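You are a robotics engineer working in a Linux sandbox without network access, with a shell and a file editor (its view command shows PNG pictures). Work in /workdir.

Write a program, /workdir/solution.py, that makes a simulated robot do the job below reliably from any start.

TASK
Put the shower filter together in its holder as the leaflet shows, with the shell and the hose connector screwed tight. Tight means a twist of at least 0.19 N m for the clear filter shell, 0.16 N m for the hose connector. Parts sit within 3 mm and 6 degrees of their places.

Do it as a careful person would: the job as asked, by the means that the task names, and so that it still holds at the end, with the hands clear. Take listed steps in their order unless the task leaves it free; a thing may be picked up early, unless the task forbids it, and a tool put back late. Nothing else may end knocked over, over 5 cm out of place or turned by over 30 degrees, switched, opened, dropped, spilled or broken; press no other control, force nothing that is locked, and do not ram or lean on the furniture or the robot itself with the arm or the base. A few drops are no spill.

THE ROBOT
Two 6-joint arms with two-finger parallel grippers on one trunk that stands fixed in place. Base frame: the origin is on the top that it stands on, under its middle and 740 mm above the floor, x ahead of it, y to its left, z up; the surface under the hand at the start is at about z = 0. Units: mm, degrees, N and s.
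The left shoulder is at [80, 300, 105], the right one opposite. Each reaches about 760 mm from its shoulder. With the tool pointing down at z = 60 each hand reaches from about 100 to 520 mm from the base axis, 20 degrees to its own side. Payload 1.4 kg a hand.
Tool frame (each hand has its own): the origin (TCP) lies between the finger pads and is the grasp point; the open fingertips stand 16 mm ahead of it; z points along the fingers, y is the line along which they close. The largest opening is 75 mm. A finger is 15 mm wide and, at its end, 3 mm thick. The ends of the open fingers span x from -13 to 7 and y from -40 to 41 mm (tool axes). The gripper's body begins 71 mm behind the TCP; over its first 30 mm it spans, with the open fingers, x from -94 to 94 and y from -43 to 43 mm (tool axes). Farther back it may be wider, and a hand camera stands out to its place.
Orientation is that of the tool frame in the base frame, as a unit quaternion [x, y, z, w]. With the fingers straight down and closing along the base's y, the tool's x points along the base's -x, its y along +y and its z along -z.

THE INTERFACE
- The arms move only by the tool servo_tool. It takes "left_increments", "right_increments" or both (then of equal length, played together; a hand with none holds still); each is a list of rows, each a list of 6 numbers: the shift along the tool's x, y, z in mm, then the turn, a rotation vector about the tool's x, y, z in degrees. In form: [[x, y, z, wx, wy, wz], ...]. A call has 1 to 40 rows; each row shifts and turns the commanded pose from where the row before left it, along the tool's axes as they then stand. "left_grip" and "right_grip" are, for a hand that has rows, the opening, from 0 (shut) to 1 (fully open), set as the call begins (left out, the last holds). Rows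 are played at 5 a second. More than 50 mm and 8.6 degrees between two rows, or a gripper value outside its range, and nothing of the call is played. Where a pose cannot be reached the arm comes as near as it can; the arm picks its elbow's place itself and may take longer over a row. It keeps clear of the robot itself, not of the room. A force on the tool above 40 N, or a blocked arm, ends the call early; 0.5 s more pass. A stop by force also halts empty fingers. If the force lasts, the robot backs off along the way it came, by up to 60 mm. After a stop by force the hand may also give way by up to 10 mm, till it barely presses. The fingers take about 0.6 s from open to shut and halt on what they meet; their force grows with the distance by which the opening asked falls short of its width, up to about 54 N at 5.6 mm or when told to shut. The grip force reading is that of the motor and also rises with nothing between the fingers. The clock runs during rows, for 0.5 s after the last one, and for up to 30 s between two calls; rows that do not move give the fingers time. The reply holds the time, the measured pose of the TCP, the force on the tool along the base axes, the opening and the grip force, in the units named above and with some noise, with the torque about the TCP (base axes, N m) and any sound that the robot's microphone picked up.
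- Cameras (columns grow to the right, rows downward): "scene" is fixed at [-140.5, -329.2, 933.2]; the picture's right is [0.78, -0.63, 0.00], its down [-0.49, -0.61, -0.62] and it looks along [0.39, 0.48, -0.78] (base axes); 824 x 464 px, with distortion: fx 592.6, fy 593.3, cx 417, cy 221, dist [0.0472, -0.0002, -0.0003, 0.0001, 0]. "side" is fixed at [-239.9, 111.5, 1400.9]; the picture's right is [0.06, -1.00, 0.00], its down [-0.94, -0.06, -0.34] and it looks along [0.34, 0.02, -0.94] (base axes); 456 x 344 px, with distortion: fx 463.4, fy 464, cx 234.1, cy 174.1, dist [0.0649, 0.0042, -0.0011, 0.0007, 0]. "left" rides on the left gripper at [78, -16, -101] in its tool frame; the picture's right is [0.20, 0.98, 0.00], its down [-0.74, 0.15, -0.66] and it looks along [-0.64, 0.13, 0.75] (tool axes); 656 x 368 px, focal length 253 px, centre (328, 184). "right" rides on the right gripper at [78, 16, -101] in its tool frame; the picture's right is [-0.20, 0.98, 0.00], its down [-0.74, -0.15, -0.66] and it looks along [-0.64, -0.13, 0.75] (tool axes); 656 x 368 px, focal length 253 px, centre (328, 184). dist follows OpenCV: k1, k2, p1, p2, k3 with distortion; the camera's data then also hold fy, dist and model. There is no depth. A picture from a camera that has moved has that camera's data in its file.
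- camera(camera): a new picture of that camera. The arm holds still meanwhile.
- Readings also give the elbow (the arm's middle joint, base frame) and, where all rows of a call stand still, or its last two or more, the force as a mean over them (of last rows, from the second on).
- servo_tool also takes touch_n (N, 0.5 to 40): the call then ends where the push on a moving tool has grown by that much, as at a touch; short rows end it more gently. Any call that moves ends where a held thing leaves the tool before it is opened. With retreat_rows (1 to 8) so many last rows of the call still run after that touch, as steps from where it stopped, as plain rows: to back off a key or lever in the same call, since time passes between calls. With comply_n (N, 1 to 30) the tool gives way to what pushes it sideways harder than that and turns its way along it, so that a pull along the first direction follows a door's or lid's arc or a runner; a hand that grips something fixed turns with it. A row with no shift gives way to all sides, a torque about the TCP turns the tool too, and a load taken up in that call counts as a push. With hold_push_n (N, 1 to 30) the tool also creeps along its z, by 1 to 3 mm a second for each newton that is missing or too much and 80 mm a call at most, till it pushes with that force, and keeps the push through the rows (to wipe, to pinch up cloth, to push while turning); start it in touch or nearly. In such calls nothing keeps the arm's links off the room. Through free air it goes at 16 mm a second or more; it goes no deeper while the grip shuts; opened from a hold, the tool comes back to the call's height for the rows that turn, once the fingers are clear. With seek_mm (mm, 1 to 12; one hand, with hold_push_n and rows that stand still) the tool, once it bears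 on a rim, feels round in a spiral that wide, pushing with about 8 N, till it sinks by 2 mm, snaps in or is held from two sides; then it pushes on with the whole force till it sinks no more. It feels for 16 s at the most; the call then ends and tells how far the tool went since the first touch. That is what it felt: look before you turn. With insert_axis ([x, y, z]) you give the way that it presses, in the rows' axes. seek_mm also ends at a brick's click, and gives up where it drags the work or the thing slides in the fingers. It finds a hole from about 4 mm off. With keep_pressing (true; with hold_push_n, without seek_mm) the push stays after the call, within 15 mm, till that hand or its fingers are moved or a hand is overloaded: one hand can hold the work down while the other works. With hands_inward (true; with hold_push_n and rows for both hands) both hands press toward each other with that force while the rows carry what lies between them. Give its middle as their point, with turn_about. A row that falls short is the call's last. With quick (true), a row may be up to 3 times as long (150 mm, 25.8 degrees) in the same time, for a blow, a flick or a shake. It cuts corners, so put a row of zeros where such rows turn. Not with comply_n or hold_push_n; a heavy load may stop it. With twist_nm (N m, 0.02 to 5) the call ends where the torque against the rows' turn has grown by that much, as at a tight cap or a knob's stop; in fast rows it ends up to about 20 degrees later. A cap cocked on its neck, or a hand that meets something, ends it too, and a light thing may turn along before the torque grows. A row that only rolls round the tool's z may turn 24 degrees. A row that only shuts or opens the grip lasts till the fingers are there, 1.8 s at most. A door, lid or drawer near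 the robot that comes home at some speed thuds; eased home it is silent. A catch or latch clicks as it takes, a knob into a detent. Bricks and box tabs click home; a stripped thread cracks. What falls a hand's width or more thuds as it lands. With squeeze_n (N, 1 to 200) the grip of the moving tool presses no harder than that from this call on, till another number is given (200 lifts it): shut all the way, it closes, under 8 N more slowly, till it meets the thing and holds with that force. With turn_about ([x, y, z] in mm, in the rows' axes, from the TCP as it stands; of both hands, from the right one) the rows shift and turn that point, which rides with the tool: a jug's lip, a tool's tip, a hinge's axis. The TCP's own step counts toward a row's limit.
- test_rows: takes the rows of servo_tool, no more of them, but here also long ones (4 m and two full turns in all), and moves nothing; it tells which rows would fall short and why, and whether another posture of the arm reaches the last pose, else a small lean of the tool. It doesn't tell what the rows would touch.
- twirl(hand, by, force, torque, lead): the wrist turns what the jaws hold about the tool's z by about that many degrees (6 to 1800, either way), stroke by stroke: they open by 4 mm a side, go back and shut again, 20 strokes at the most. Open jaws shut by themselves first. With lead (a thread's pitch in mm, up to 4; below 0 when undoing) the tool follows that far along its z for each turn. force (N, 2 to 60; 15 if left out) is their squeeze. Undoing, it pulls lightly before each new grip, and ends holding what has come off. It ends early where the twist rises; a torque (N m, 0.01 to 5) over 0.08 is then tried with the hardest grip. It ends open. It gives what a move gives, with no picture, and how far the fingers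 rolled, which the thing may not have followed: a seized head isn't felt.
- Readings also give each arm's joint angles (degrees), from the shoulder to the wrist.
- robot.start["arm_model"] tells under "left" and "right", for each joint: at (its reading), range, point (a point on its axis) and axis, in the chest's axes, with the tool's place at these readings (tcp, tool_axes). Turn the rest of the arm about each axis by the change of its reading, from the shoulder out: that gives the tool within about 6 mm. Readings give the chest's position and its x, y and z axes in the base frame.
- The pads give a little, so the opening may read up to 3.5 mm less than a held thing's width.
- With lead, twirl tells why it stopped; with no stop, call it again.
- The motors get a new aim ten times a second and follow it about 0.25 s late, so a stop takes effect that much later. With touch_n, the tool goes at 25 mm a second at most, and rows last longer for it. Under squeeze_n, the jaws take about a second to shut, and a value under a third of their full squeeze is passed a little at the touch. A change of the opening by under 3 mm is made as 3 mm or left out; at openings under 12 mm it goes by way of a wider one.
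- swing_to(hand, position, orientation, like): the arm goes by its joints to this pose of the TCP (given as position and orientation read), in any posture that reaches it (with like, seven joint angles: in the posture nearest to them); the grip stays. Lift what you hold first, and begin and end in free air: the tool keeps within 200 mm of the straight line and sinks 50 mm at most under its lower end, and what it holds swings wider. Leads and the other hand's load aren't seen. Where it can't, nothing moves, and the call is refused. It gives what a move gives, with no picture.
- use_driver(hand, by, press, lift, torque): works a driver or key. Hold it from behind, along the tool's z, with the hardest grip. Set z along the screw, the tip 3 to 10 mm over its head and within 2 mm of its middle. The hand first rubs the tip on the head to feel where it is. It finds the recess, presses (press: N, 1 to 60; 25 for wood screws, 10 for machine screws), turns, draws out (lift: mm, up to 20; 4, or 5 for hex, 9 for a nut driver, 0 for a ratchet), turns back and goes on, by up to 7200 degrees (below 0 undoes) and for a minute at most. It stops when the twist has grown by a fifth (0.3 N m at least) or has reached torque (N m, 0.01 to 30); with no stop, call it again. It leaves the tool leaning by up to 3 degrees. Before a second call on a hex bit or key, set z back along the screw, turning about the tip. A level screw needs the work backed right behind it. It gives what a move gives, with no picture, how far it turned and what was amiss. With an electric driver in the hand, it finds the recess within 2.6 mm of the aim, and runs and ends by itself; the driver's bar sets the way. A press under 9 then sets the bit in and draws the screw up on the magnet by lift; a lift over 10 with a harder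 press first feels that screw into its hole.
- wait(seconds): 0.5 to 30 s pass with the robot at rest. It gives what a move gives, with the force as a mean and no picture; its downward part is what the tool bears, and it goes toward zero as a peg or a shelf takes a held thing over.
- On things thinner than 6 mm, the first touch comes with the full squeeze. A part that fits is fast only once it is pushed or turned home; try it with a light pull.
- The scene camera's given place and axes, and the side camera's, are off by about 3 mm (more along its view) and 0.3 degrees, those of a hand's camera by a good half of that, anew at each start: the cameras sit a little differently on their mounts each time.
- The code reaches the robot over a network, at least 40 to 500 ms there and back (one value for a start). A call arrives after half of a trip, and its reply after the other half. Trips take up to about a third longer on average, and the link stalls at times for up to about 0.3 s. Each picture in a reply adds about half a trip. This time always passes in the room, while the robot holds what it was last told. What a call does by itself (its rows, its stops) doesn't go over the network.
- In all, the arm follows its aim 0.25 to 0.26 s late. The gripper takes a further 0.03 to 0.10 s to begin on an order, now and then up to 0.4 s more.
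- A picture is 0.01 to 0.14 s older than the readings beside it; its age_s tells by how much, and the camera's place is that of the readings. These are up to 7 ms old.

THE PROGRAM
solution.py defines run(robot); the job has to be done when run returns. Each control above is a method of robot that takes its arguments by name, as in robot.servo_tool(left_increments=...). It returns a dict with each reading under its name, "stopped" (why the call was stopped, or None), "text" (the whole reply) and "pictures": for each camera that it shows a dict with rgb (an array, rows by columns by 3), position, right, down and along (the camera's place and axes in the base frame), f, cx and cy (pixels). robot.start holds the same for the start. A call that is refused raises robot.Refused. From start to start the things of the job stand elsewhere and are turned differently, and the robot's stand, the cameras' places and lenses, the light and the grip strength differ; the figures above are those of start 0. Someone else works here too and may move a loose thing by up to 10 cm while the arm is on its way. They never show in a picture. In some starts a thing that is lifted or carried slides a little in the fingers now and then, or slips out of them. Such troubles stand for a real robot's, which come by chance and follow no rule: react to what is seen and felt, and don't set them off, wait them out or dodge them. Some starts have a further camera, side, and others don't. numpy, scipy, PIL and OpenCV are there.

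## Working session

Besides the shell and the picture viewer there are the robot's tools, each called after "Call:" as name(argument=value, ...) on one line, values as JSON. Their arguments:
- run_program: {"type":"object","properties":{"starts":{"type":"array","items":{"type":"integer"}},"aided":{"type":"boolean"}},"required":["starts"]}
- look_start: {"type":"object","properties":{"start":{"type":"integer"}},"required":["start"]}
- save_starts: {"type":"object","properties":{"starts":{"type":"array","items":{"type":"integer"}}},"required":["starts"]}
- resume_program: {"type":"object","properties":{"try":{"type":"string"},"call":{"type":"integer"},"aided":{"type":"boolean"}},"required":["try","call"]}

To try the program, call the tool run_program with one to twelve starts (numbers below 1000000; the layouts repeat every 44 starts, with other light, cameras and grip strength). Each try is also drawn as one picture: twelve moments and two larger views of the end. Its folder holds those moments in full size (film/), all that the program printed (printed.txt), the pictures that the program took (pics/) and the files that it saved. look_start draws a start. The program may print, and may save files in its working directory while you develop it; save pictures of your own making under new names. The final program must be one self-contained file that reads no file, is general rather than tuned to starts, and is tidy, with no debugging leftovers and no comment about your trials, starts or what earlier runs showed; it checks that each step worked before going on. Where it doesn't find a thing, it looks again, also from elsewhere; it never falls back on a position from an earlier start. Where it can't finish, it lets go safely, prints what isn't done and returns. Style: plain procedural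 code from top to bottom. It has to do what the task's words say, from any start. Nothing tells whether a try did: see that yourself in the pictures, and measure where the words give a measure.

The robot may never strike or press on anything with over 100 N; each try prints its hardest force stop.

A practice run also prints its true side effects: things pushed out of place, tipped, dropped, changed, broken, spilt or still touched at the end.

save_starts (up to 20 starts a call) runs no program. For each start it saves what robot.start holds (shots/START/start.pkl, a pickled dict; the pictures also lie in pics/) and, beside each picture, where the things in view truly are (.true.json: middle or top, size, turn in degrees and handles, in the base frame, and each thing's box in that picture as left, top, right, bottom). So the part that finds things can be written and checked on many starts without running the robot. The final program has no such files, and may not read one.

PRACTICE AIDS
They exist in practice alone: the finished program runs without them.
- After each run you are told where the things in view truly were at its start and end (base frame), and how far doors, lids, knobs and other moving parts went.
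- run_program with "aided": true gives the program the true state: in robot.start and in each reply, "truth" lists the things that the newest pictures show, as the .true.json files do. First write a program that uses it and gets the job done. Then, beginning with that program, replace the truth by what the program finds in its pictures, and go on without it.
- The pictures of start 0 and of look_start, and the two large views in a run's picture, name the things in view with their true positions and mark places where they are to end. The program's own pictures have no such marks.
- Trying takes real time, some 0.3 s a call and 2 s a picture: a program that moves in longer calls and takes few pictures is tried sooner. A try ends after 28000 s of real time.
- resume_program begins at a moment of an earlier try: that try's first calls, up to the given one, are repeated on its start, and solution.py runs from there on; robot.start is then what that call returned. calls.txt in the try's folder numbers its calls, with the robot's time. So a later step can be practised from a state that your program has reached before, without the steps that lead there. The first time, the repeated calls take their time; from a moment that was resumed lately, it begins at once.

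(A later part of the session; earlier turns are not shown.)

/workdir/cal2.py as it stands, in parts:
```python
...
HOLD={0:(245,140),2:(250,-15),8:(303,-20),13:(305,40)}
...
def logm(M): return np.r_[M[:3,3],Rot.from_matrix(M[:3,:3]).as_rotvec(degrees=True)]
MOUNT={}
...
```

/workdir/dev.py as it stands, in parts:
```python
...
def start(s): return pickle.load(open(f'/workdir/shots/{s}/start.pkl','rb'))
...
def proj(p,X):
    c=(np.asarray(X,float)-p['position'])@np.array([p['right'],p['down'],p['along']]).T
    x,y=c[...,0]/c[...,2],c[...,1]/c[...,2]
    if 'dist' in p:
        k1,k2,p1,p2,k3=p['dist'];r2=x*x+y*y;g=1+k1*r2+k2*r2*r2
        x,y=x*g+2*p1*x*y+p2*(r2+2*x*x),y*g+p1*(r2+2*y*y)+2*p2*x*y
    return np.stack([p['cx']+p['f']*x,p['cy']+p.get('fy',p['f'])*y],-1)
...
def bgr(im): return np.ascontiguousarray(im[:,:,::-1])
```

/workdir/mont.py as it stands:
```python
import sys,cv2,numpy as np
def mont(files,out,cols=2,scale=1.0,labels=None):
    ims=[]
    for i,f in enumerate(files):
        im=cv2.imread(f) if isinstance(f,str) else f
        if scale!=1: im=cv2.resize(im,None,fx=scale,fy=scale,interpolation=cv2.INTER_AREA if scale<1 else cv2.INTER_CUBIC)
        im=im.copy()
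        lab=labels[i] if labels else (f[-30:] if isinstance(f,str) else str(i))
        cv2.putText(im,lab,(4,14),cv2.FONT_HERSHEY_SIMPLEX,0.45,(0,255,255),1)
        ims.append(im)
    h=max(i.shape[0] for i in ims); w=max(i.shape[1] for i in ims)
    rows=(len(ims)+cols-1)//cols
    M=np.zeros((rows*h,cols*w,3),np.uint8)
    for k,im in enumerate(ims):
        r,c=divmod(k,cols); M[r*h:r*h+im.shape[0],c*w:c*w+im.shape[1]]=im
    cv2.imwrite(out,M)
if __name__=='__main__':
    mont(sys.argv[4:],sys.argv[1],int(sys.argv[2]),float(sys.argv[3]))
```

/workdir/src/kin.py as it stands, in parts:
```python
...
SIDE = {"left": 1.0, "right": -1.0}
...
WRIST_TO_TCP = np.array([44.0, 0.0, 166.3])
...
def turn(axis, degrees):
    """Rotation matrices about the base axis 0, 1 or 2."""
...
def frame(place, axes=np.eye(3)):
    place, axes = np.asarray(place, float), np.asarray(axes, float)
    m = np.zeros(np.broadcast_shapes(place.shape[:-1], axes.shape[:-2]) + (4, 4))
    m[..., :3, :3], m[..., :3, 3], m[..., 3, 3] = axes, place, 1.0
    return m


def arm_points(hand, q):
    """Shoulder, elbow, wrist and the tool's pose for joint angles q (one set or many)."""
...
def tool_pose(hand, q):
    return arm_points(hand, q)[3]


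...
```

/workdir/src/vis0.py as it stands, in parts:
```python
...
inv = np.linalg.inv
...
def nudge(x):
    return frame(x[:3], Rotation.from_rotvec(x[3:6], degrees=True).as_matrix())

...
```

View /workdir/v/a.png

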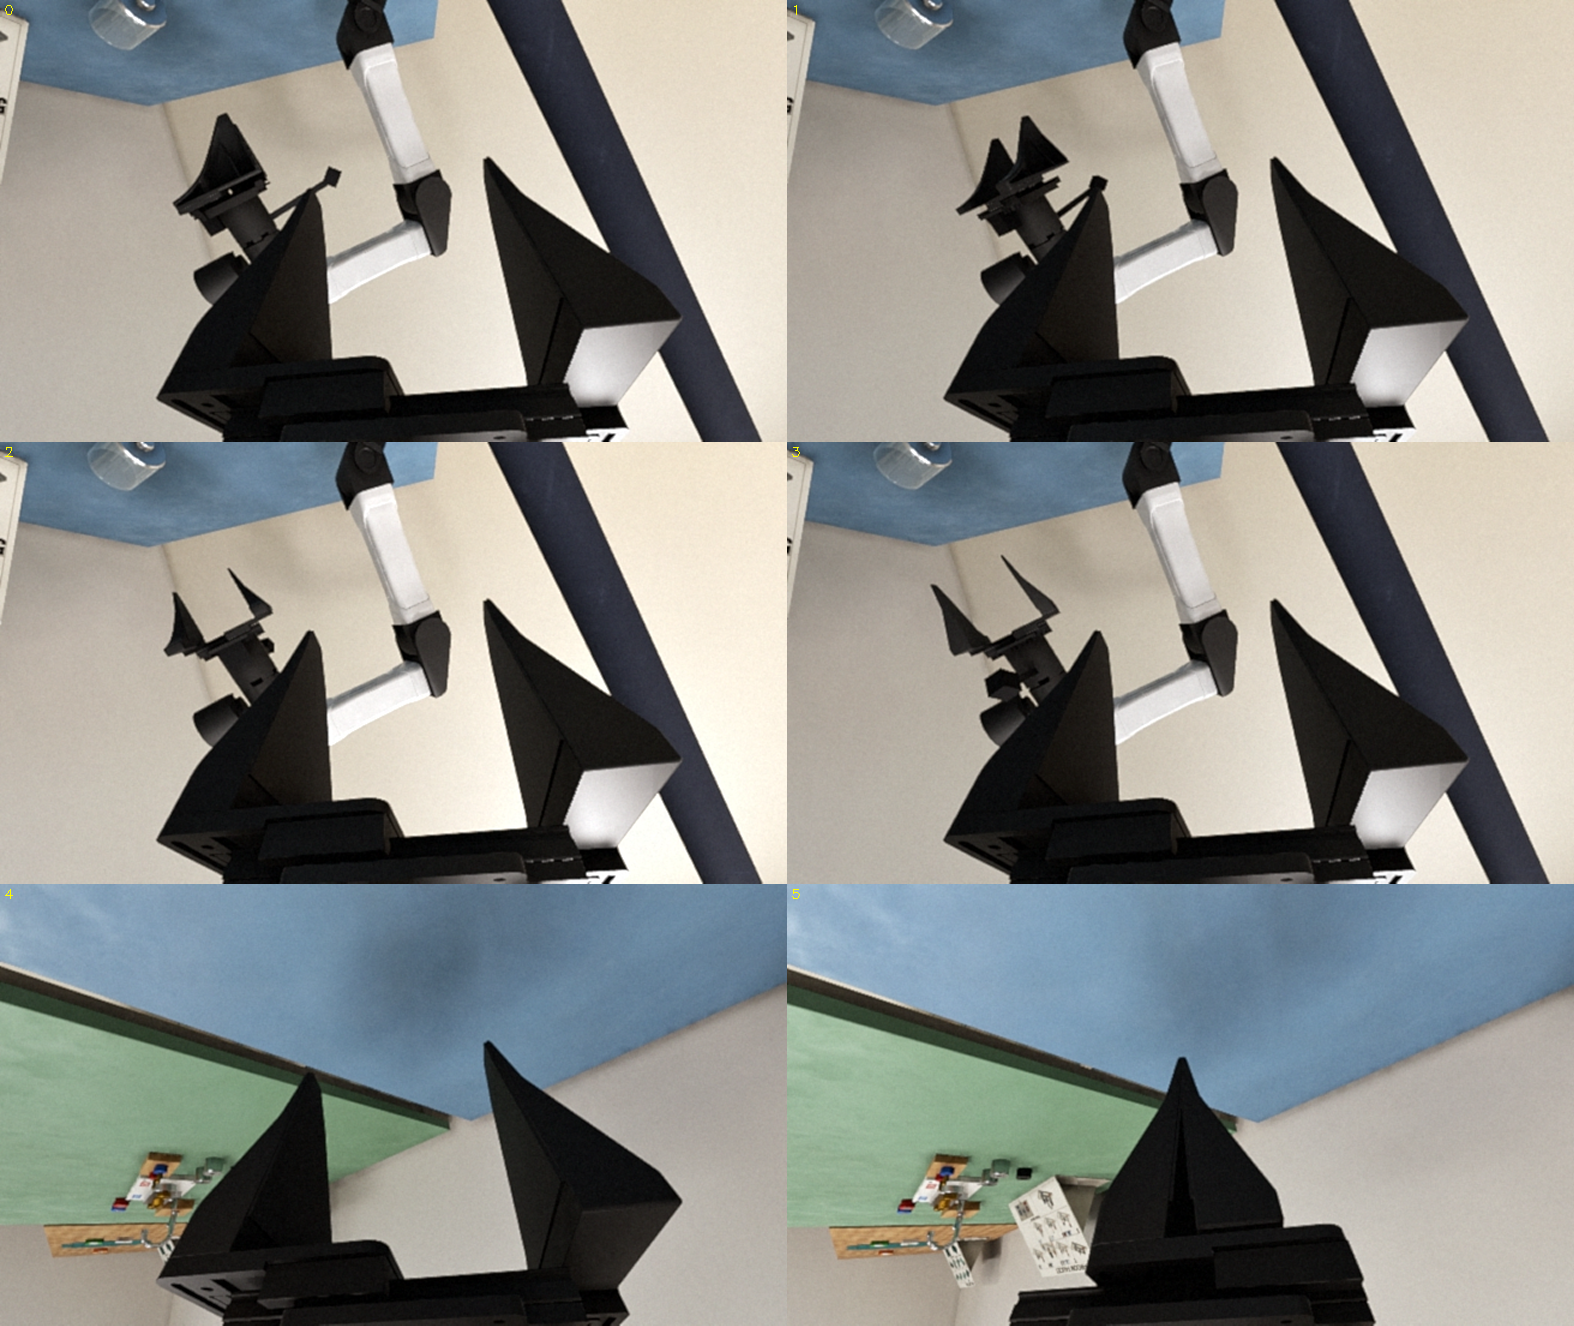

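```bash
cd /workdir; cat > cal5.py <<'E'
from cal2 import *
def levers(h,q):
    s,e,w,T=arm_points(h,q)
    com=T[...,:3,3]+T[...,:3,:3]@[-35,0,-100]
    out=turn(2,q[...,0])[...,0]
    side=turn(2,q[...,0])[...,1]
    c=T[...,:3,3]-T[...,:3,:3]@WRIST_TO_TCP
    return np.array([0,(w-s)@out/300,(w-e)@out/300,(com-w)@out/100,(com-c)@side/100,T[2,1]])
for s in HOLD:
  for h in SIDE:
    O=[o for o in obs if o['s']==s and o['e']['hand']==h]
    def res(x):
        r=[]
        for o in O:
            dq=x[:6]+x[14:20]*levers(h,o['q'])+x[20:26]*o['dir']
            C=tool_pose(h,o['q']+dq)@MOUNT[h]@nudge(x[6:12])
            Pm=inv(C)@frame([HOLD[s][0]+x[12],HOLD[s][1]+x[13],0])
            D=logm(frame([0,0,-40])@inv(Pm)@o['P']@frame([0,0,40]))
            r.append(D/[.5,.5,.5,.2,.2,.2])
        return np.r_[np.ravel(r),x/np.array([3]*6+[2,2,2,.2,.2,.2]+[10,10]+[1]*6+[.3]*6)]
    f=least_squares(res,np.zeros(26),loss='soft_l1')
    r=res(f.x)[:6*len(O)].reshape(-1,6)*[.5,.5,.5,.2,.2,.2]
    sd=np.sqrt(np.diag(inv(f.jac.T@f.jac)))
    print(s,h[0],len(O),'rms',r.std(0),'off',f.x[:6].round(1),'k',f.x[15:20],'dir',f.x[20:26])
print(sd)
E
python3 cal5.py; python3 - <<'E'
from dev import *
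d=start(8); print(d.keys()); print(d['text'][:1500])
E
```

```text
left [[0.2037, -0.7382, -0.6431, 77.2234], [0.979, 0.1538, 0.1335, -16.3222], [0.0003, -0.6568, 0.7541, -101.6248]] [0.89 0.96 0.39] [  77.22  -16.32 -101.62  -34.35  -27.97   74.65]
right [[-0.2027, -0.7387, -0.6429, 77.722], [0.9792, -0.1529, -0.133, 16.1878], [-0.0001, -0.6565, 0.7543, -101.5287]] [0.55 0.52 0.34] [  77.72   16.19 -101.53  -29.5   -36.22   96.81]
0 l 10 rms [0.46 0.51 0.74 0.17 0.12 0.16] off [-0.4 -0.4  0.6 -1.8  1.6  0.5] k [ 0.5  -0.42  0.49 -0.09  0.29] dir [-0.2  -0.11 -0.06 -0.05 -0.02 -0.09]
0 r 10 rms [0.41 0.59 1.26 0.14 0.19 0.11] off [ 0.1  0.4  0.6 -0.5 -0.6 -0.3] k [ 0.21 -0.15  0.68 -0.41 -0.3 ] dir [-0.15 -0.11 -0.06 -0.04  0.03 -0.18]
2 l 5 rms [0.11 0.18 1.44 0.07 0.22 0.05] off [ 0.4  0.2  0.2 -0.2 -1.   5.8] k [-0.03  0.07  0.65 -0.15 -0.16] dir [-0.01  0.14  0.06 -0.03  0.04 -0.07]
2 r 9 rms [0.54 0.8  1.36 0.28 0.43 0.15] off [ 0.2  0.3  1.6  1.7 -2.   1.8] k [-0.47 -0.38  0.83 -0.22  0.01] dir [-0.23  0.33 -0.08 -0.11 -0.09 -0.04]
8 l 12 rms [0.67 0.59 0.77 0.16 0.21 0.09] off [ 0.7  0.2 -0.2 -1.  -0.9  0.1] k [ 0.38 -0.29  0.88 -0.03  0.1 ] dir [-0.13 -0.12 -0.03  0.02 -0.05 -0.03]
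8 r 11 rms [1.   0.86 1.15 0.19 0.17 0.16] off [-1.2  0.7 -0.2 -3.3  1.6 -0.3] k [ 0.1  -0.27  0.02  0.77 -0.19] dir [-0.13 -0.08  0.02 -0.14 -0.07 -0.01]
13 l 9 rms [0.47 0.46 0.71 0.16 0.12 0.12] off [-0.1  0.7  1.   1.3  1.7 -2.9] k [ 0.06 -0.33  0.97  0.05 -0.44] dir [-0.16 -0.14 -0.    0.03  0.02 -0.28]
13 r 7 rms [0.53 0.61 0.3  0.13 0.26 0.09] off [-0.5 -0.5  1.1  2.9  0.3  1.4] k [ 0.73  0.02  0.82 -0.95 -0.13] dir [-0.15 -0.18 -0.04 -0.05 -0.05 -0.1 ]
[0.24 0.77 1.05 0.42 0.13 0.44 0.93 1.43 1.22 0.15 0.17 0.2  1.82 1.9  1.   0.51 0.96 0.2  0.57 0.63 0.08 0.07 0.06 0.07 0.08 0.09]
dict_keys(['stopped', 'text', 'time', 'left_position', 'left_orientation', 'left_contact_force', 'left_ft_torque', 'left_grip_width', 'left_finger_force', 'left_joint angles', 'left_elbow', 'right_position', 'right_orientation', 'right_contact_force', 'right_ft_torque', 'right_grip_width', 'right_finger_force', 'right_joint angles', 'right_elbow', 'chest position', 'chest axes', 'pictures', 'arm_model'])
time: 0.0
left_position: [398.1, 293.4, 115.0]
left_orientation: [-0.003, 1.0, -0.008, -0.003]
left_contact_force: [0.5, 0.4, -0.4]
left_ft_torque: [0.0, -0.02, -0.01]
left_grip_width: 75.1
left_finger_force: 0.1
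left_joint angles: [0.6, 25.1, 0.0, 76.2, 79.1, 89.1, 0.8]
left_elbow: [192.0, 298.8, 343.9]
right_position: [398.0, -293.5, 122.6]
right_orientation: [0.005, 1.0, 0.007, -0.007]
right_contact_force: [0.1, 0.3, 0.9]
right_ft_torque: [0.0, -0.03, 0.04]
right_grip_width: 75.1
right_finger_force: 0.0
right_joint angles: [0.6, 25.6, 0.0, 73.8, 81.4, 89.2, 1.1]
right_elbow: [194.2, -299.1, 343.1]
chest position: [0.0, 0.1, 105.0]
chest axes: [[1.0, 0.0, 0.0], [0.0, 1.0, 0.0], [0.0, 0.0, 1.0]]
```

```bash
cd /workdir; cat > t1.py <<'E'
from cal2 import *
from scipy.optimize import least_squares
# mast geometry: view it
ims=[]
for s in (0,8,13,2):
    d=start(s)
    for c in ('scene','side'):
        p=d['pictures'][c]; im=bgr(p['rgb']).copy()
        for X in [(0,0,0),(0,0,50),(0,0,100)]+[(-0.3*k,0,60+k) for k in range(100,900,100)]:
            u=proj(p,X); cv2.circle(im,tuple(int(v) for v in u),3,(0,0,255),-1)
        ims.append(cv2.resize(im,None,fx=400/im.shape[0],fy=400/im.shape[0]))
mont(ims,'v/a.png',2)
for q in ([0,-15,10,-15,0,0],[0,-20,-10,-12,0,0],[0,-25,-5,-10,0,0],[0,-30,10,-10,0,0]):
    print(q,[x.round() if x.ndim==1 else x[:3,3].round() for x in arm_points('left',q)])
E
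python3 t1.py
```

```text
left [[0.2037, -0.7382, -0.6431, 77.2234], [0.979, 0.1538, 0.1335, -16.3222], [0.0003, -0.6568, 0.7541, -101.6248]] [0.89 0.96 0.39] [  77.22  -16.32 -101.62  -34.35  -27.97   74.65]
right [[-0.2027, -0.7387, -0.6429, 77.722], [0.9792, -0.1529, -0.133, 16.1878], [-0.0001, -0.6565, 0.7543, -101.5287]] [0.55 0.52 0.34] [  77.72   16.19 -101.53  -29.5   -36.22   96.81]
[0, -15, 10, -15, 0, 0] [array([ 80., 300., 105.]), array([ 12., 300., 360.]), array([251., 300., 441.]), array([291., 300., 200.])]
[0, -20, -10, -12, 0, 0] [array([ 80., 300., 105.]), array([-10., 300., 353.]), array([172., 300., 528.]), array([300., 300., 320.])]
[0, -25, -5, -10, 0, 0] [array([ 80., 300., 105.]), array([-32., 300., 344.]), array([151., 300., 519.]), array([271., 300., 306.])]
[0, -30, 10, -10, 0, 0] [array([ 80., 300., 105.]), array([-52., 300., 334.]), array([158., 300., 474.]), array([240., 300., 244.])]
```

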